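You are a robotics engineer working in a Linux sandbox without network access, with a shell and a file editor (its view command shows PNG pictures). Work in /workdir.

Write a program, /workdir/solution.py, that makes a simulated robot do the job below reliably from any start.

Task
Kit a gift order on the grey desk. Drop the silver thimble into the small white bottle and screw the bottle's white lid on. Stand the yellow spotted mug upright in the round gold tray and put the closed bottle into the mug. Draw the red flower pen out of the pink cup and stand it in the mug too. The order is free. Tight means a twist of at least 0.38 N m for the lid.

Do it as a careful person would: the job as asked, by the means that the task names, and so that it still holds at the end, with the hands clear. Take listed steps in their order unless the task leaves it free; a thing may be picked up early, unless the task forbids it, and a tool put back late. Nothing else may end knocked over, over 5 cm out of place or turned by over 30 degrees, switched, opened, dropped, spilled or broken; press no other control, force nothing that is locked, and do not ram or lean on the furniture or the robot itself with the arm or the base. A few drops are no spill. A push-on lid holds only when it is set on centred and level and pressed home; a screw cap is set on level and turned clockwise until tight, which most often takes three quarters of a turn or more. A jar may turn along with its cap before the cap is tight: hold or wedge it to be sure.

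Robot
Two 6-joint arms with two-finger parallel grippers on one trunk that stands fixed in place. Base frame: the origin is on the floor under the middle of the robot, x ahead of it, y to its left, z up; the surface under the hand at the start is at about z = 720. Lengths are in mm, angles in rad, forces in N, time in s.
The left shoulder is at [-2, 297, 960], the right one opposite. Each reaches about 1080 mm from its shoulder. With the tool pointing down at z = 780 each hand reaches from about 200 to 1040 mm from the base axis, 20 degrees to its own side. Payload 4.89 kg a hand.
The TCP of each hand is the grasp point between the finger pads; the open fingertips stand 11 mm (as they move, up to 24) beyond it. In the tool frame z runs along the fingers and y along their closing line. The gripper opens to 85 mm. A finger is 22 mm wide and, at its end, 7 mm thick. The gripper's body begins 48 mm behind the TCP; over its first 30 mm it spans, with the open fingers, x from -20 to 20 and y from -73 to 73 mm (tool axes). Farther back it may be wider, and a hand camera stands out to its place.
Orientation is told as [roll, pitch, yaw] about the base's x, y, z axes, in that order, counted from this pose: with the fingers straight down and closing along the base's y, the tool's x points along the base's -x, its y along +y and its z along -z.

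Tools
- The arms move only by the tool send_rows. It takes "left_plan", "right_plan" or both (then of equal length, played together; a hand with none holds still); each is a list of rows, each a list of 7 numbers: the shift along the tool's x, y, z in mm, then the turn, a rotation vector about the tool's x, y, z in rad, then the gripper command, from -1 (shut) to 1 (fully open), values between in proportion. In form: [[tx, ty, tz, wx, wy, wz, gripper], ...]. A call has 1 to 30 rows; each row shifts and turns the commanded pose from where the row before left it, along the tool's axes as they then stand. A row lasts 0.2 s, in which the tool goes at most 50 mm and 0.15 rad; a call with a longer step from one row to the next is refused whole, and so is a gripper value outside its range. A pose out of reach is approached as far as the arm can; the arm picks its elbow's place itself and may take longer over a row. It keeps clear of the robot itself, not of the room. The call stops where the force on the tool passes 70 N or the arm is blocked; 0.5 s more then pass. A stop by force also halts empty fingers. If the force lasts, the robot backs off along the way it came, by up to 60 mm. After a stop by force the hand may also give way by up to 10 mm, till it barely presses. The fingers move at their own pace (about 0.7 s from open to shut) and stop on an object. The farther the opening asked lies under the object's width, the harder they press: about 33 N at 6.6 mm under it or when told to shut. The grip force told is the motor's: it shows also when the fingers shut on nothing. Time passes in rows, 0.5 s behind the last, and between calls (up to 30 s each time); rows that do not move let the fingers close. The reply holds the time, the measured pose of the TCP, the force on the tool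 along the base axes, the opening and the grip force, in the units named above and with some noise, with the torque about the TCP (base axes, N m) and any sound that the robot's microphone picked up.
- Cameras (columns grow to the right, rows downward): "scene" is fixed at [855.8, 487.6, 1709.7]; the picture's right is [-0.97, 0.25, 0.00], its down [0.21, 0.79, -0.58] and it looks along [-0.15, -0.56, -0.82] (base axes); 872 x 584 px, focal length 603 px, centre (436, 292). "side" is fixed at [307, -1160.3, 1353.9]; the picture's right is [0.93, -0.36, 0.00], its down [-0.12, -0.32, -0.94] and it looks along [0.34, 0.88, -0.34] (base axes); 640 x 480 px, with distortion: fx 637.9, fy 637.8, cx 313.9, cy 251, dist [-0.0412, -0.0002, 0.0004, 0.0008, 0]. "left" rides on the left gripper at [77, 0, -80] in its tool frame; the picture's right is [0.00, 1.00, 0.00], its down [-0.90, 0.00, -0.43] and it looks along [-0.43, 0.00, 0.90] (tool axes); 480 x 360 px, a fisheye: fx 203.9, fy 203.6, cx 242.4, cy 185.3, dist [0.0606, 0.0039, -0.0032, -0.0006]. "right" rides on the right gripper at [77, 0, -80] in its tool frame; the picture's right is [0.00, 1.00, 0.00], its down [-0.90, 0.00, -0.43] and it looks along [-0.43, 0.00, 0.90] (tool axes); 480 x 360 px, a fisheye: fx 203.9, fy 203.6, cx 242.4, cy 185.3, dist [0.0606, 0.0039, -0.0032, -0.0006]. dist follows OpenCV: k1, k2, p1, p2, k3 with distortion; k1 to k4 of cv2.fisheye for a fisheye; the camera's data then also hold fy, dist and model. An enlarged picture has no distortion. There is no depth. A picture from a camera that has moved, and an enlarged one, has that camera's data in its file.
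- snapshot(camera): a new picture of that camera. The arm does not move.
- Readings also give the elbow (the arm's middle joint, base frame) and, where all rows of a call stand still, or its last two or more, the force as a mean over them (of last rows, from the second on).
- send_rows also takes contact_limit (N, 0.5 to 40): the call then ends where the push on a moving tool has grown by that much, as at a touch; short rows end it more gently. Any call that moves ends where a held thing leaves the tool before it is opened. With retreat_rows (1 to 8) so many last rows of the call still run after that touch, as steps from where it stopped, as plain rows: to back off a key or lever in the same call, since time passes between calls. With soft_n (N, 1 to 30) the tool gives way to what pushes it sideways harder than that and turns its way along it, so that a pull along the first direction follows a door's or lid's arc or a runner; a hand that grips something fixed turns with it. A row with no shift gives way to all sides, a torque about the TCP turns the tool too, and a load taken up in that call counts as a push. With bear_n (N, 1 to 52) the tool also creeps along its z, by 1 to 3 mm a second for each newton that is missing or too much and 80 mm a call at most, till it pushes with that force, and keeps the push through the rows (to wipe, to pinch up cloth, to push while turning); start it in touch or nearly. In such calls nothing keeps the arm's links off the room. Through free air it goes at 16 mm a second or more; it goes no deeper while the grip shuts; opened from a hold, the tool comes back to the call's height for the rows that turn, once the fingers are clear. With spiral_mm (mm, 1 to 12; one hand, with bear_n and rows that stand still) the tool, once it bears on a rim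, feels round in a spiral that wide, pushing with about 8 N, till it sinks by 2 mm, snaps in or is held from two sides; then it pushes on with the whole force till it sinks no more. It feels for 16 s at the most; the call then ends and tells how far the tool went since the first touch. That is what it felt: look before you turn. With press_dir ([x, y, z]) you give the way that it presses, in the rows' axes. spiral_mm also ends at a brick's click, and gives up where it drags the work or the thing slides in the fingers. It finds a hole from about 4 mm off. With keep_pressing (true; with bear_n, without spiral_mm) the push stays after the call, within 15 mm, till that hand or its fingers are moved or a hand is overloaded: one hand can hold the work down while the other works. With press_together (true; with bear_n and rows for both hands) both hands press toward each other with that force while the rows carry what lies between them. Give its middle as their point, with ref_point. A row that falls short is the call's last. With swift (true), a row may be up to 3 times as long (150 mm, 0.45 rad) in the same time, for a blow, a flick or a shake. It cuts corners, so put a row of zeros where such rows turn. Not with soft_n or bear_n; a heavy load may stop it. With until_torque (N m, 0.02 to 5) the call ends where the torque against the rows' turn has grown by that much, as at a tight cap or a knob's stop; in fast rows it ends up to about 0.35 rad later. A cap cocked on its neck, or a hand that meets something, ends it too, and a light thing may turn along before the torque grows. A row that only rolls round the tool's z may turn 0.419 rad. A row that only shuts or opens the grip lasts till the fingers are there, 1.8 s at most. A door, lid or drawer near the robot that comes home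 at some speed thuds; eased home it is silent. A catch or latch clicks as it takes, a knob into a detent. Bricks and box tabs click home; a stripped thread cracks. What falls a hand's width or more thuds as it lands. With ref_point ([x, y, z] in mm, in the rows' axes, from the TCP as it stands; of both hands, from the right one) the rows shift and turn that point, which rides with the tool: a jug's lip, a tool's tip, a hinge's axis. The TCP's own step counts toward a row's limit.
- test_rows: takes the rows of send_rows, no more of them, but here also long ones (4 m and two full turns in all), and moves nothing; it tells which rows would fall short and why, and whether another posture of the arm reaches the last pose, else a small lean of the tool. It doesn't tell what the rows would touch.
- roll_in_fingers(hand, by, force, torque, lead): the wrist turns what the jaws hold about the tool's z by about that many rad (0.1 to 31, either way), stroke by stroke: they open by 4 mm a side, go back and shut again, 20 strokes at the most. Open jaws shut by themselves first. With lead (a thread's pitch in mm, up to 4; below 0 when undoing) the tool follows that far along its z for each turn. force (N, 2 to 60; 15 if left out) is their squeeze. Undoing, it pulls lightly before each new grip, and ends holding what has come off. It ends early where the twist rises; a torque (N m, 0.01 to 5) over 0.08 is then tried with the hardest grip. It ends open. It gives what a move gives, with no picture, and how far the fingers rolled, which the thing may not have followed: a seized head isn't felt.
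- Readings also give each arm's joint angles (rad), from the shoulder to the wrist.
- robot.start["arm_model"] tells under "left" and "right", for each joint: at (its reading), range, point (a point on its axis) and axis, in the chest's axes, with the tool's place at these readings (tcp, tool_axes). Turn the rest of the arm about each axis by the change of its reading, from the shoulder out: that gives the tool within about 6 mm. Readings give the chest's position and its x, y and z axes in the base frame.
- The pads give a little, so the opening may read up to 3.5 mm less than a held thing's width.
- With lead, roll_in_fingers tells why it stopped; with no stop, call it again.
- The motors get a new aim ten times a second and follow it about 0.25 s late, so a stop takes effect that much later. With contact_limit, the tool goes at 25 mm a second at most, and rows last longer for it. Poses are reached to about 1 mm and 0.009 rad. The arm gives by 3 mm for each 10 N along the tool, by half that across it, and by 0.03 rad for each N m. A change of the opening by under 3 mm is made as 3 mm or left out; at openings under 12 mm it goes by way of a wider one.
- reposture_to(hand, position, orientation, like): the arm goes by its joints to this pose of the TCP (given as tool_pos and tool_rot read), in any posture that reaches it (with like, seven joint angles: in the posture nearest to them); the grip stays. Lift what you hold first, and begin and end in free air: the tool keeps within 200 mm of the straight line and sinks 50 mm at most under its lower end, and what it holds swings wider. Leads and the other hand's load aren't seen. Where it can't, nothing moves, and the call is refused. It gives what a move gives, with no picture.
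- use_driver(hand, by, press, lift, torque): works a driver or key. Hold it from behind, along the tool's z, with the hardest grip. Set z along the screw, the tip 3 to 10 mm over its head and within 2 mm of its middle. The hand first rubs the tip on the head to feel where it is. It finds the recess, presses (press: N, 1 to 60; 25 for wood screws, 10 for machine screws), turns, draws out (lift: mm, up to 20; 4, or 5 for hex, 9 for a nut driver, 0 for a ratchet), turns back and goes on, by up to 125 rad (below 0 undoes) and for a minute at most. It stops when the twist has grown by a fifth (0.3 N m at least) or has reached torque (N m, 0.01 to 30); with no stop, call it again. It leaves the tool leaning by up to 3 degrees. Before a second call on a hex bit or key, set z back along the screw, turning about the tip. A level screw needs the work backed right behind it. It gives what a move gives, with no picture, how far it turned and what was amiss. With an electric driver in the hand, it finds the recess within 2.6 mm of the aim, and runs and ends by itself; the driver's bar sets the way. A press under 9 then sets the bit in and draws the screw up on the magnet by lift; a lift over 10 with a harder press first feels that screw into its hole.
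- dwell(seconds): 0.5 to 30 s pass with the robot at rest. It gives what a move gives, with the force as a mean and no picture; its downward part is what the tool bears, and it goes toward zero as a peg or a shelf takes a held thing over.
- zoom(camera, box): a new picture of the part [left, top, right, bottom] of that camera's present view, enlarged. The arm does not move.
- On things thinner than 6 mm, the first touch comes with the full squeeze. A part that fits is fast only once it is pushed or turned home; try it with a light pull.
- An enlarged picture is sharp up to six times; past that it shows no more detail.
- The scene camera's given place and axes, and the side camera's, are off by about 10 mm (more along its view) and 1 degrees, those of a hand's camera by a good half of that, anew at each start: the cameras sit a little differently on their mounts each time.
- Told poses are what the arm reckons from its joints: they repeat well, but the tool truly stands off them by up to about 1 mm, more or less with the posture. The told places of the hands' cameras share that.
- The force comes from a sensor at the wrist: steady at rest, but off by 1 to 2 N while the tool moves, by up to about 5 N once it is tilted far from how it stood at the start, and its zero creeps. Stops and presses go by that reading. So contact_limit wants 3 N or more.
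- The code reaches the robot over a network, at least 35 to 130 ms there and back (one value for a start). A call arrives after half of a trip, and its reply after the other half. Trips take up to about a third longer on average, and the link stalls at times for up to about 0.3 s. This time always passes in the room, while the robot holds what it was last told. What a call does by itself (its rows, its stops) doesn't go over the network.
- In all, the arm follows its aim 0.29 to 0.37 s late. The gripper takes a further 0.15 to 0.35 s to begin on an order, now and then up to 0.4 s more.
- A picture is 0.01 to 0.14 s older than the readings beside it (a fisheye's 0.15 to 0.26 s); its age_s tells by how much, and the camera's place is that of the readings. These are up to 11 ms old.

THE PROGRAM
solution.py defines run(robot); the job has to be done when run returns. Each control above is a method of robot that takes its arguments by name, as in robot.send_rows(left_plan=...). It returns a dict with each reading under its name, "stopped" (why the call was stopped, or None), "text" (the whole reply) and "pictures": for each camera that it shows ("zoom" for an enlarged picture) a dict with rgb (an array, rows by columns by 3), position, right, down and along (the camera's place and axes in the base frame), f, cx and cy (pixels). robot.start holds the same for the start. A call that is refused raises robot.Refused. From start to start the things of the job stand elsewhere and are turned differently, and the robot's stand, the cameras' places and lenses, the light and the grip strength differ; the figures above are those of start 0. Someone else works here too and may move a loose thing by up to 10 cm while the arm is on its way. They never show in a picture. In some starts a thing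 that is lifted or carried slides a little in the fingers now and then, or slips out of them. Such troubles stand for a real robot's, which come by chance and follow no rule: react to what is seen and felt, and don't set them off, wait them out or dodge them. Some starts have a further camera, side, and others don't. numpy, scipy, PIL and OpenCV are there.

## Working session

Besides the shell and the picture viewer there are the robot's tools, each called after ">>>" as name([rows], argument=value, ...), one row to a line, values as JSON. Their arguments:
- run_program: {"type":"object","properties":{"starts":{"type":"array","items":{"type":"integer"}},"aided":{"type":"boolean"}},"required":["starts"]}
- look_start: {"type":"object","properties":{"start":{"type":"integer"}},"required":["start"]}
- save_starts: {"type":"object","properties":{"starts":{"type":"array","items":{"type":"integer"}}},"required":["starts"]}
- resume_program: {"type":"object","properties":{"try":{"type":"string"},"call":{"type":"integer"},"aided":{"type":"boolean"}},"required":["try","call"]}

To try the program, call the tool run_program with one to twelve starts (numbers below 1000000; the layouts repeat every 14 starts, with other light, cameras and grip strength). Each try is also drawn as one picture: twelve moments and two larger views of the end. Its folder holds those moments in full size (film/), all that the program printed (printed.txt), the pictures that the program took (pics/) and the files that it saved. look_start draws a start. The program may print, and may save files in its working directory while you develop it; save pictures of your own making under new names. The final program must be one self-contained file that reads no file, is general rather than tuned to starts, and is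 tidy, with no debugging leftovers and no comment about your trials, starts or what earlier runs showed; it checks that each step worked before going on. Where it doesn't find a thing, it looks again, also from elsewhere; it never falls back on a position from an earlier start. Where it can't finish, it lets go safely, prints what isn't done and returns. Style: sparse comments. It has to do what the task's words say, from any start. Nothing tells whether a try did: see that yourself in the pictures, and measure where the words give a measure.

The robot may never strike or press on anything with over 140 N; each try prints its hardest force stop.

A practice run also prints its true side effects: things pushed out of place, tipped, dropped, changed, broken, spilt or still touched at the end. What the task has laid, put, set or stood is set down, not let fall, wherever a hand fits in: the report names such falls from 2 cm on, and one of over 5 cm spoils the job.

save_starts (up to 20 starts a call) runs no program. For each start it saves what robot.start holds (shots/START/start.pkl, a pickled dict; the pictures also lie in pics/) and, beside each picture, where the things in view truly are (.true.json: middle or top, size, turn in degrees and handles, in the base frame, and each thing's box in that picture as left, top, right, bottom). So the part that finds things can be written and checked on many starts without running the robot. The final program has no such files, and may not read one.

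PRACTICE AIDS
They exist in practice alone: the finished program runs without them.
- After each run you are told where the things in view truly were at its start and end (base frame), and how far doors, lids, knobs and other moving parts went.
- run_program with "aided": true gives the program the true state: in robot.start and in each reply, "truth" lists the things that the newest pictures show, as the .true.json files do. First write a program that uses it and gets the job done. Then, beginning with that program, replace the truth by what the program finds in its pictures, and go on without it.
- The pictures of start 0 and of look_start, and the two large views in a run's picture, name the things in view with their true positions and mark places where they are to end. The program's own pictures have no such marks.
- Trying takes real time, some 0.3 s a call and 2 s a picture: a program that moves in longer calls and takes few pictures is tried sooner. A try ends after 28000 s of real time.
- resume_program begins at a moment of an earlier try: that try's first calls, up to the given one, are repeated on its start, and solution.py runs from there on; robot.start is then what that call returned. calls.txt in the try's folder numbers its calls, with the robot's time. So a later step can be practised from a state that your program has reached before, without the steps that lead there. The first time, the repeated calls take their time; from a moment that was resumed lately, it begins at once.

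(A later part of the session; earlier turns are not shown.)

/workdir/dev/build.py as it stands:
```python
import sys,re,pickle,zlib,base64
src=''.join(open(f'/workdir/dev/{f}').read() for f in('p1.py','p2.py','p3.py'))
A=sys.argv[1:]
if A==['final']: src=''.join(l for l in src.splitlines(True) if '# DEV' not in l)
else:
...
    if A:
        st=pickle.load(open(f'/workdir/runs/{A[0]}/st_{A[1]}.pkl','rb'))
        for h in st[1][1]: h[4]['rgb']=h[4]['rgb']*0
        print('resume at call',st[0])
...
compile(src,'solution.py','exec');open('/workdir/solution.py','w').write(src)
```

```bash
cd /workdir/dev && wc -l p1.py p2.py p3.py spy.py build.py && cat p1.py
```

```text
  272 p1.py
  147 p2.py
  566 p3.py
   67 spy.py
   12 build.py
 1064 total
"""Kit a gift order: thimble into the bottle, lid on, bottle and pen into the mug, mug into the tray.

The right hand does the fine work on the desk's extension, where both arms reach. The left hand
holds the bottle for screwing and carries the filled mug to the tray.
"""
from itertools import product
from typing import NamedTuple

import cv2
import numpy as np
from scipy.ndimage import map_coordinates
from scipy.optimize import least_squares
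from scipy.spatial.transform import Rotation

UP = np.array([0.0, 0.0, 1.0])
FLAT = 1 - UP
TOOL_DOWN = np.diag([-1.0, 1.0, -1.0])
RNG = np.random.default_rng(0)

DESK_Z = 740.0
DESK_WIDTH = 257.0
PEN_RADIUS = 3.7


class Shape(NamedTuple):
    rings: tuple  # (radius, height) of the circles that make its outline
    tone: str  # the tone in which it stands out from the desk
    contrast: float
    top: tuple = ()  # an edge on its top: radius, and 1 if it is lighter inside or else -1
    base: float = DESK_Z

    @property
    def radius(self):
        return max(self.rings)[0]

    @property
    def height(self):
        return self.rings[-1][1]


SHAPES = {
    "thimble": Shape(((9.4, 1), (7.1, 18), (3.7, 22)), "warm", 0.05),
    "lid": Shape(((18.75, 0), (18.75, 14)), "light", 0.2, top=(18.75, 1)),
    "bottle": Shape(((21, 3), (21, 51), (15.2, 70)), "light", 0.18, top=(13.4, -1)),
    "closed bottle": Shape(((21, 3), (21, 51), (18.75, 73.5)), "light", 0.18, top=(18.75, 1)),
    "mug": Shape(((37.3, 0), (42, 110)), "warm", 0.5),
    "served mug": Shape(((37.3, 0), (42, 110)), "light", 0.25),
    "cup": Shape(((35.4, 0), (40, 110)), "pink", 0.2),
    "tray": Shape(((59, 0), (68.5, 18)), "warm", 0.4, base=DESK_Z + 2),
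    "memo pad": Shape(((45, 22), (45, 24)), "warm", 0.5),
}


class Trouble(Exception):
    """A step went wrong in a way that another try may mend."""


# ---------------------------------------------------------------- geometry

def norm(v):
    return np.linalg.norm(v, axis=-1)


def unit(v):
    return v / norm(v)[..., None]


def level(heading):
    heading = np.asarray(heading, float)
    return np.stack([np.cos(heading), np.sin(heading), 0 * heading], -1)


def heading_of(v):
    return np.arctan2(v[1], v[0])


def around(count):
    return level(np.arange(count) * 2 * np.pi / count)


def square(reach, step):
    return step * np.array(list(product(np.arange(-(reach // step), reach // step + 1), repeat=2)))


def at_height(point, z):
    return np.r_[point[:2], z, point[3:]]


def axes_of(pose):
    """Tool axes of a pose, which is a position, a tilt from straight down about x and y, and a heading."""
    return (Rotation.from_rotvec(pose[..., 3:] * UP) * Rotation.from_rotvec(pose[..., 3:] * FLAT)).as_matrix() @ TOOL_DOWN


def pose_of(position, axes):
    turn = Rotation.from_matrix(axes @ TOOL_DOWN)
    z, w = turn.as_quat()[2:]
    heading = 2 * np.arctan2(z * np.copysign(1, w), abs(w))
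    return np.r_[position, (Rotation.from_rotvec(-heading * UP) * turn).as_rotvec()[:2], heading]


def pose_at(position, heading=0.0, lean=0.0):
    return np.r_[position, 0, -lean, heading]


def shifted(pose, by):
    return pose + np.r_[by, 0, 0, 0]


def backed(pose, by):
    return shifted(pose, -by * axes_of(pose)[:, 2])


def between(start, goal, pace, turn):
    steps = max(norm(goal[:3] - start[:3]) / pace, abs(goal[3:] - start[3:]).sum() / turn, 1)
    return np.linspace(start, goal, int(np.ceil(steps)) + 1)


# ---------------------------------------------------------------- seeing

class Camera:
    """A hand's camera; `fix` is a shift and a turn that correct its told place and axes."""

    def __init__(self, data, fix):
        self.data = data
        axes = np.array([data["right"], data["down"], data["along"]], float).T
        self.eye = np.array(data["position"], float) + axes @ fix[:3]
        self.axes = axes @ Rotation.from_rotvec(fix[3:]).as_matrix()

    def pixels(self, points):
        data = self.data
        x, y, z = np.moveaxis((points - self.eye) @ self.axes, -1, 0)
        if data.get("model") == "fisheye":
            off = np.hypot(x, y) + 1e-9
            angle = np.arctan2(off, z)
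            scale = angle * np.polyval([*data["dist"][::-1], 1], angle ** 2) / off
        else:
            scale = 1 / np.maximum(z, 1e-6)
        return data["cx"] + data["f"] * x * scale, data["cy"] + data.get("fy", data["f"]) * y * scale


class View(Camera):
    """A picture, read in log tones so that contrasts do not depend on light or colour cast."""

    def __init__(self, picture, fix):
        super().__init__(picture, fix)
        smooth = cv2.GaussianBlur(picture["rgb"].astype(np.float32), (0, 0), 0.7)
        r, g, b = np.log(smooth + 8).transpose(2, 0, 1)
        warm, red = (r + g) / 2 - b, r - np.maximum(g, b)
        self.tones = dict(light=(r + g + b) / 3, warm=warm, red=red, pink=red - np.maximum(0, warm - 0.3))

    def tone(self, name, points):
        u, v = self.pixels(points)
        return map_coordinates(self.tones[name], [v, u], order=1, cval=np.nan)

    def fall(self, name, points, across):
        """By how much a tone falls across these points; 0 outside the picture."""
        return np.nan_to_num(self.tone(name, points - across) - self.tone(name, points + across))

    def edges(self, shape, feet, count, margin):
        """The fall of tone, in units of its contrast, round a standing thing's outline and its top's edge."""
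        radius, height = np.array(shape.rings, float).T
        normals, offset = around(count), feet - self.eye
        spread = ((offset @ normals.T)[..., None] + radius) / np.maximum(-offset[..., 2, None, None] - height, 1)
        ring = spread.argmax(-1)[..., None]
        circles = [(radius[ring], height[ring], 1)]
        if shape.top:
            circles.append((shape.top[0], shape.height, shape.top[1]))
        falls = np.array([self.fall(shape.tone, feet[..., None, :] + r * normals + h * UP, way * margin * normals)
                          for r, h, way in circles]) / shape.contrast
        return falls * (falls < 9)

    def match(self, shape, feet, margin):
        """How well a shape matches at each of these feet, from -1 to 1."""
        return np.clip(self.edges(shape, feet, 20, margin), -1, 1).max(0).mean(-1)

    def fit(self, shape, foot, free_height=False):
        """Snap a shape to the edges near it; gives its foot and the share of its outline that is seen."""
        slack = max(0.5 + shape.radius / 50, 1.2 * norm(foot - self.eye) / self.data["f"])
        ray = (foot + shape.height * UP - self.eye) / shape.radius * free_height
        for margin in np.geomspace(2 + shape.radius / 12, slack, 10):
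            noise = RNG.normal(0, margin / 2, (120, 3))
            feet = foot + noise * FLAT + noise[:, 2:] * ray / 2
            score = sum(np.tanh(self.edges(shape, feet, 48, m) / 2).sum((0, 2)) for m in (margin, margin / 2))
            foot = feet[np.argsort(-score)[:10]].mean(0)
        return foot, np.mean(self.edges(shape, foot, 72, slack).max(0) > 0.5)

    def candidates(self, shape, near, reach, free_height=False, plane=np.eye(3)[:2]):
        """The best few fits of a shape within reach of a point, best first."""
        margin = 2.5 + shape.radius / 12
        feet = near + square(reach, margin) @ plane
        score, fits = self.match(shape, feet, margin), []
        while len(fits) < 4 and score.max() > 0.3:
            best = feet[score.argmax()]
            foot, seen = self.fit(shape, best, free_height)
            fits.append((foot, seen * (abs(foot[2] - near[2]) < 28)))
            score[norm(feet - best) < 3 * margin] = -1
        return sorted(fits, key=lambda fit: -fit[1])

    def filled(self, foot):
        """Whether something shows against the plain inside of the open bottle, seen from above."""
        grid = square(11, 1.5)
        mouth = foot + SHAPES["bottle"].height * UP + grid[norm(grid) < 11.5] @ np.eye(3)[:2]
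        low, high = np.percentile(self.tone("light", mouth) + 10 * self.tone("warm", mouth), [15, 88])
        note("filled", high - low)  # DEV
        return high - low > 1.15

    def handle(self, foot):
        """The heading of a mug's handle, if it shows."""
        def warmth(headings):
            arc = [foot + radius * level(headings) + z * UP for radius, z in ((62, 90), (69, 72), (69, 55))]
            return self.tone("warm", np.array(arc))

        headings = np.radians(np.arange(0, 360, 2))
        ridge = warmth(headings) - np.maximum(warmth(headings - 0.2), warmth(headings + 0.2))
        score = np.nan_to_num(np.clip(ridge, 0, 1)).mean(0)
        score += (np.roll(score, 1) + np.roll(score, -1)) / 2
        return headings[score.argmax()] if score.max() > 0.5 else None

    def desk(self, near):
        """The near corner and the heading of the desk's extension, by its edges against the carpet."""
        edges = ([(0, v, -1, 0) for v in np.linspace(15, DESK_WIDTH - 15, 12)]
                 + [(u, 0, 0, -1) for u in np.linspace(15, 125, 9)]
                 + [(u, DESK_WIDTH, 0, 1) for u in np.linspace(10, 60, 4)])
        edges, corner, heading, score = np.array(edges), near, -np.pi / 4, 0
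        for reach, margin, turn in ((180, 8, 0.25), (12, 2.5, 0.05)):
            corners, fits = corner + square(reach, margin) @ np.eye(3)[:2], []
            for angle in heading + np.linspace(-turn, turn, 11):
                frame = level([angle, angle + np.pi / 2])
                fall = -self.fall("red", corners[:, None] + edges[:, :2] @ frame, margin * edges[:, 2:] @ frame)
                scores = np.tanh(fall / 0.6).mean(1)
                fits.append((scores.max(), corners[scores.argmax()], angle))
            score, corner, heading = max(fits, key=lambda fit: fit[0])
        return corner, heading, score

    def streak(self, points, axis, margin):
        """How much redder than both its sides a pen's shaft through these points would be."""
        side = unit(np.cross(points - self.eye, axis))
        inner, outer = max(PEN_RADIUS - margin, 0), PEN_RADIUS + margin
        one, other = (np.tanh(self.fall("red", points + way * (outer + inner) / 2, way * (outer - inner) / 2) / 0.8)
                      for way in (side, -side))
        return (2 * np.minimum(one, other) + one + other) / 4


def fit_pen(views, line, ranges, stations):
    """The pen's tip, axis and score. `line` turns lengths from these ranges into the tip and a higher point."""
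    def scores(guesses, margin):
        tips, tops = line(*guesses.T[..., None])
        axes = unit(tops - tips)[:, None]
        return np.mean([view.streak(tips[:, None] + stations[:, None] * axes, axes, margin) for view in views], (0, 2))

    guesses = np.array(list(product(*ranges)), float)
    for margin in np.geomspace(4, 1.3, 20):
        best = guesses[np.argsort(-scores(guesses, margin))[:12]]
        guesses = RNG.normal(np.repeat(best, 40, 0), margin / 3)
    tip, top = line(*best.mean(0))
    return tip, unit(top - tip), scores(best, 2.5).mean()


def solve_camera(sightings, height):
    """The camera fix under which these (view, point) sightings of one point agree, and their worst misfit."""
    def misfit(x):
        errors = [x[:3] / 8, x[3:6] / 0.015]
        for view, point in sightings:
            seen = (point - view.eye) @ view.axes
            error = Rotation.from_rotvec(-x[3:6]).apply((np.r_[x[6:], height] - view.eye) @ view.axes - x[:3]) - seen
            depth = error @ unit(seen)
            errors += [(error - depth * unit(seen)) / 0.3, [depth / 2.5]]
        return np.concatenate(errors)

    solved = least_squares(misfit, np.r_[np.zeros(6), sightings[0][1][:2]], x_scale="jac")
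    return solved.x[:6], np.r_[solved.x[6:], height], abs(solved.fun[6:]).max()
```

```bash
cd /workdir/dev && cat p2.py spy.py build.py dg.py
```

```text
# ---------------------------------------------------------------- moving

class Load(NamedTuple):
    name: str
    foot: np.ndarray  # in the tool's frame
    width: float


class Hand:
    def __init__(self, robot, side, readings):
        self.robot, self.side, self.readings = robot, side, readings
        self.base = np.array(robot.start["arm_model"][side]["point"][0]) + readings["chest position"]
        self.command = float(np.clip(self.width / 42.5 - 1, -1, 1))
        self.load = None
        self.fix, self.calibrated = np.zeros(6), False
        self.lens = robot.start["pictures"][side]
        axes = axes_of(self.pose)
        self.mount = {key: np.array(self.lens[key]) @ axes for key in ("right", "down", "along")}
        self.mount_point = (self.lens["position"] - self.pose[:3]) @ axes

    def reading(self, name):
        return np.array(self.readings[f"{self.side}_{name}"], float)

    @property
    def pose(self):
        return pose_of(self.reading("tool_pos"), Rotation.from_euler("xyz", self.reading("tool_rot")).as_matrix() @ TOOL_DOWN)

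    @property
    def width(self):
        return float(self.reading("grip_width"))

    def held_foot(self, pose):
        return pose[..., :3] + axes_of(pose) @ self.load.foot

    def bringing(self, foot, pose):
        """The pose, turned like the given one, that has the held thing's foot at a point."""
        return shifted(pose, foot - self.held_foot(pose))

    def play(self, rows, **limits):
        """Send rows; gives whether one of the limits ended them."""
        plan = [[*map(float, row), self.command] for row in rows]
        reply = self.robot.send_rows(**{f"{self.side}_plan": plan}, **limits)
        self.readings.update(reply)
        why = reply["stopped"]
        if why: note("stop", self.side, why, self.pose, self.width)  # DEV
        if self.load and self.width < 0.6 * self.load.width:
            name, self.load = self.load.name, None
            raise Trouble(f"the {name} slipped out of the {self.side} hand")
        if why and "asked" not in why:
            raise Trouble(f"the {self.side} hand {why}")
        return bool(why)

    def move(self, goal, pace=40, turn=0.14, **limits):
        """Go straight to a pose and settle there; gives whether one of the limits ended the move."""
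        for _ in range(3):
            path = between(self.pose, goal, pace, turn)
            axes = axes_of(path)
            rows = [np.r_[(path[i + 1] - path[i])[:3] @ axes[i], Rotation.from_matrix(axes[i].T @ axes[i + 1]).as_rotvec()]
                    for i in range(len(path) - 1)] + [np.zeros(6)] * 2
            for first in range(0, len(rows), 30):
                if self.play(rows[first:first + 30], **limits):
                    return True
            if norm((goal - self.pose)[:3]) < 0.7 and norm((goal - self.pose)[3:]) < 0.012:
                break
        if norm((goal - self.pose)[:3]) > 4:
            raise Trouble(f"the {self.side} hand does not reach {goal[:3].round()}")
        return False

    def feel(self, goal, limit=5):
        return self.move(goal, pace=4, contact_limit=limit)

    def rise(self, by, **limits):
        return self.move(shifted(self.pose, by * UP), pace=20, **limits)

    def grip(self, opening):
        self.load, self.command = None, opening / 42.5 - 1
        self.play([np.zeros(6)])

    def take(self, name, foot, width):
        """Shut the fingers on a thing of about that width."""
        opening = self.width
        self.grip(0)
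        note("take", name, self.width, self.reading("gripper_force"))  # DEV
        if abs(self.width - width) > 4:
            self.grip(min(opening, 85))
            raise Trouble(f"the {self.side} hand missed the {name}")
        self.load = Load(name, (foot - self.pose[:3]) @ axes_of(self.pose), self.width)

    def station(self, point, distance, heading=0.0, lean=0.0):
        """The pose from which the camera sees a point at that distance, looking along the fingers."""
        pose = pose_at(point, heading, lean)
        return self.in_reach(shifted(pose, -axes_of(pose) @ (self.mount_point + distance * UP)))

    def in_reach(self, pose):
        while norm(self.wrist_joints(pose)[0] - self.base) > 795:
            pose = shifted(pose, 5 * unit(self.base - pose[:3]) * FLAT)
        return pose

    def snapshot(self):
        return View(self.robot.snapshot(camera=self.side)["pictures"][self.side], self.fix)

    def look(self, point, radius):
        """An enlarged picture of what lies within a radius of a point."""
        axes = axes_of(self.pose)
        told = {key: axes @ axis for key, axis in self.mount.items()}
        camera = Camera({**self.lens, **told, "position": self.pose[:3] + axes @ self.mount_point}, self.fix)
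        middle = np.array(camera.pixels(point))
        half = max(25, self.lens["f"] * np.arctan(radius / norm(point - camera.eye)))
        size = self.lens["rgb"].shape[1::-1]
        low, high = np.clip(middle - half, 0, size), np.clip(middle + half, 0, size)
        if min(high - low) < 20:
            return self.snapshot()
        reply = self.robot.zoom(camera=self.side, box=[int(edge) for edge in (*low, *high)])
        return View(reply["pictures"]["zoom"], self.fix)

    def wrist_joints(self, poses):
        """The middles of the inner wrist joint and of the forearm's end."""
        along = axes_of(poses)[..., 2]
        wrist = poses[..., :3] - 242 * along
        sideways = unit(np.cross(UP, wrist - self.base))
        wrist -= 100 * unit(np.cross(along, sideways))
        return wrist, wrist + 127 * np.sign(self.base[1]) * sideways

    def gaps(self, poses, opening, points):
        """For each pose, the least gap between points and the hand, its wrist and its load."""
        half = opening / 2
        boxes = np.array([[(-11, half, 5), (11, half + 9, 24)],  # fingertips; y counts to either side
                          [(-11, half, -20), (11, half + 14, 5)],
                          [(-19, 0, -50), (19, half + 31, -22)],
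                          [(-20, 0, -100), (20, 73, -48)],
                          [(-54, 0, -290), (50, 50, -85)],
                          [(40, 0, -116), (98, 13, -84)]])
        axes = axes_of(poses)
        local = (points - poses[:, None, :3]) @ axes
        local[..., 1] = abs(local[..., 1])
        gaps = []
        for low, high in boxes:
            out = np.maximum(low - local, local - high)
            gaps.append(norm(np.maximum(out, 0)) + np.minimum(out.max(-1), 0))
        gaps += [norm(points - joint[:, None]) - 65 for joint in self.wrist_joints(poses)]
        if self.load:
            offset = points - self.held_foot(poses)[:, None]
            radius = SHAPES[self.load.name].radius if self.load.name in SHAPES else PEN_RADIUS
            gaps.append(np.maximum(norm(offset[..., :2]) - radius, -2 * offset[..., 2]))
        return np.min(gaps, (0, 2))



import pickle, os
np.set_printoptions(precision=1, suppress=True, linewidth=250, floatmode="fixed")
S = dict(calls=0, truth={}, log=open("log.txt", "w"), pics=[], time=0)
NAMES = {"bottle": "calcium bottle", "closed bottle": "calcium bottle", "served mug": "mug", "tray": "coin dish", "cup": "pen cup", "pen": "flower pen"}
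def fmt(x):
    if isinstance(x, np.ndarray) and x.ndim == 0: x = float(x)
    if isinstance(x, np.ndarray):
        return "[" + " ".join(("%.1f" if i < 3 and (len(x) == 6 or abs(x).max() > 1.01) else "%.2f") % v for i, v in enumerate(x)) + "]"
    if isinstance(x, (list, tuple)): return "(" + " ".join(fmt(v) for v in x) + ")"
    if isinstance(x, (float, np.floating)): return "%.2f" % x
    return str(x)
def note(*a):
    print(S["calls"], "t%.0f" % S["time"], *[fmt(x) for x in a], file=S["log"], flush=True)
_print = print
def print(*a, **k):
    if "file" not in k: note("!!", *a)
    _print(*a, **k)
def check(name, foot):
    t = S["truth"].get(NAMES.get(name, name))
    if t:
        c = np.array(t["centre"], float)
        if name in ("mug", "cup", "served mug"): c = c - 16 * level(np.radians(t["yaw"]))
        note("   err", name, (foot - c)[:3 if name == "pen" else 2], "tilt", t.get("tilt"), "z", t.get("foot_top_z"))
def peek(job, hand):
    name = hand.load.name; foot = hand.held_foot(hand.pose); shape = SHAPES[name]
    view = hand.look(foot + shape.height * 0.7 * UP, shape.radius + 20)
    a = view.fit(shape, foot); b = view.fit(shape, foot, True)
    note("peek", name, (a[0] - foot) @ axes_of(hand.pose), a[1], (b[0] - foot) @ axes_of(hand.pose), b[1]); check(name, foot)
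def scene(job):
    job.right.robot.snapshot(camera="scene")
    note("scene", [(n, t["centre"], t.get("tilt")) for n, t in S["truth"].items() if n in ("thimble", "calcium bottle", "lid", "mug", "flower pen")])
class spy:
    def __init__(s, r):
        s.r = r; s.start = r.start; s.Refused = r.Refused
        if RESUME:
            S["calls"], (d, H) = RESUME[1]
            s.start = {**r.start, "pictures": {"left": H[0][4], "right": H[1][4]}, "chest position": r.start.get("chest position", [0, 0, 960]),
                       "arm_model": {k: {"point": [[0, 0, 0]]} for k in ("left", "right")}}
    def __getattr__(s, name):
        def call(**k):
            r = getattr(s.r, name)(**k); S["calls"] += 1; S["time"] = r.get("time", S["time"])
            T = r.get("truth")
            if T and r.get("pictures"):
                for t in (T["things"] if isinstance(T, dict) else T):
                    o = S["truth"].get(t["name"])
                    if o and t["name"] != "memo pad" and norm(np.array(o["centre"]) - t["centre"]) > 6: note("   moved", t["name"], o["centre"], t["centre"], t.get("tilt"))
                    S["truth"][t["name"]] = t
            for c, p in (r.get("pictures") or {}).items(): S["pics"].append((S["calls"], c, p, dict(S["truth"])))
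            return r
        return call
def state(job):
    d = {k: v for k, v in job.__dict__.items() if k not in ("left", "right")}
    return d, [(h.fix, h.calibrated, h.command, tuple(h.load) if h.load else None, h.lens, h.mount, h.mount_point, h.base) for h in (job.left, job.right)]
def save(job, step):
    pickle.dump((S["calls"], state(job)), open("st_%s.pkl" % step.__name__, "wb"))
def resume(job, steps):
    if not RESUME: return steps
    d, H = RESUME[1][1]
    job.__dict__.update(d)
    for h, v in zip((job.left, job.right), H):
        h.fix, h.calibrated, h.command, load, h.lens, h.mount, h.mount_point, h.base = v
        h.load = Load(*load) if load else None
    return steps[[s.__name__ for s in steps].index(RESUME[0]):]
def finish(job):
    pickle.dump((S["pics"], state(job)), open("pics.pkl", "wb")); note("END")
import sys,re,pickle,zlib,base64
src=''.join(open(f'/workdir/dev/{f}').read() for f in('p1.py','p2.py','p3.py'))
A=sys.argv[1:]
if A==['final']: src=''.join(l for l in src.splitlines(True) if '# DEV' not in l)
else:
    src+=open('/workdir/dev/spy.py').read()+'\nRESUME = None\n'
    if A:
        st=pickle.load(open(f'/workdir/runs/{A[0]}/st_{A[1]}.pkl','rb'))
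        for h in st[1][1]: h[4]['rgb']=h[4]['rgb']*0
        print('resume at call',st[0])
        src+='import zlib, base64\nRESUME = pickle.loads(zlib.decompress(base64.b64decode(%r)))\n'%base64.b64encode(zlib.compress(pickle.dumps((A[1],st))))
compile(src,'solution.py','exec');open('/workdir/solution.py','w').write(src)
import sys,re,glob,numpy as np
num=lambda s:[float(x) for x in re.findall(r'-?\d+\.?\d*',s)]
pat=sys.argv[2] if len(sys.argv)>2 else None
for d in sorted(glob.glob(f'/workdir/runs/{sys.argv[1]}*'),key=lambda d:num(d)[-2:]):
    print('==',d.split('/')[-1]);L=open(d+'/log.txt').read().splitlines();step=''
    for l in L:
        if 'STEP' in l: step=l.split()[-1]
        body=l.split(' ',2)[2].strip();show=False
        if pat: show=re.search(pat,l)
        elif '!!' in l or 'LOST' in l or 'SLID' in l: show=True
        elif body.startswith('err'):
            e=num(body[body.index('['):body.index(']')]);show=np.linalg.norm(e)>(6 if 'pen' in body else 2.5)
        elif body.startswith('sight'):
            m=re.search(r'\(\(\[(.*?)\] ([\d.]+)',body);show=(not m) or (np.linalg.norm(num(m[1]))>6 and step!='survey') or float(m[2])<0.65
        elif body.startswith('peek'):
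            v=num(body);show=np.linalg.norm(v[4:7])>2.5 or v[7]<0.55
        elif body.startswith('stop'): show='asked' not in body
        elif body.startswith('down'): show=abs(num(body)[2])>2.5
        if show: print(' ',step[:9],re.sub(r'\.00\b','',l)[:int(sys.argv[3]) if len(sys.argv)>3 else 170])
```

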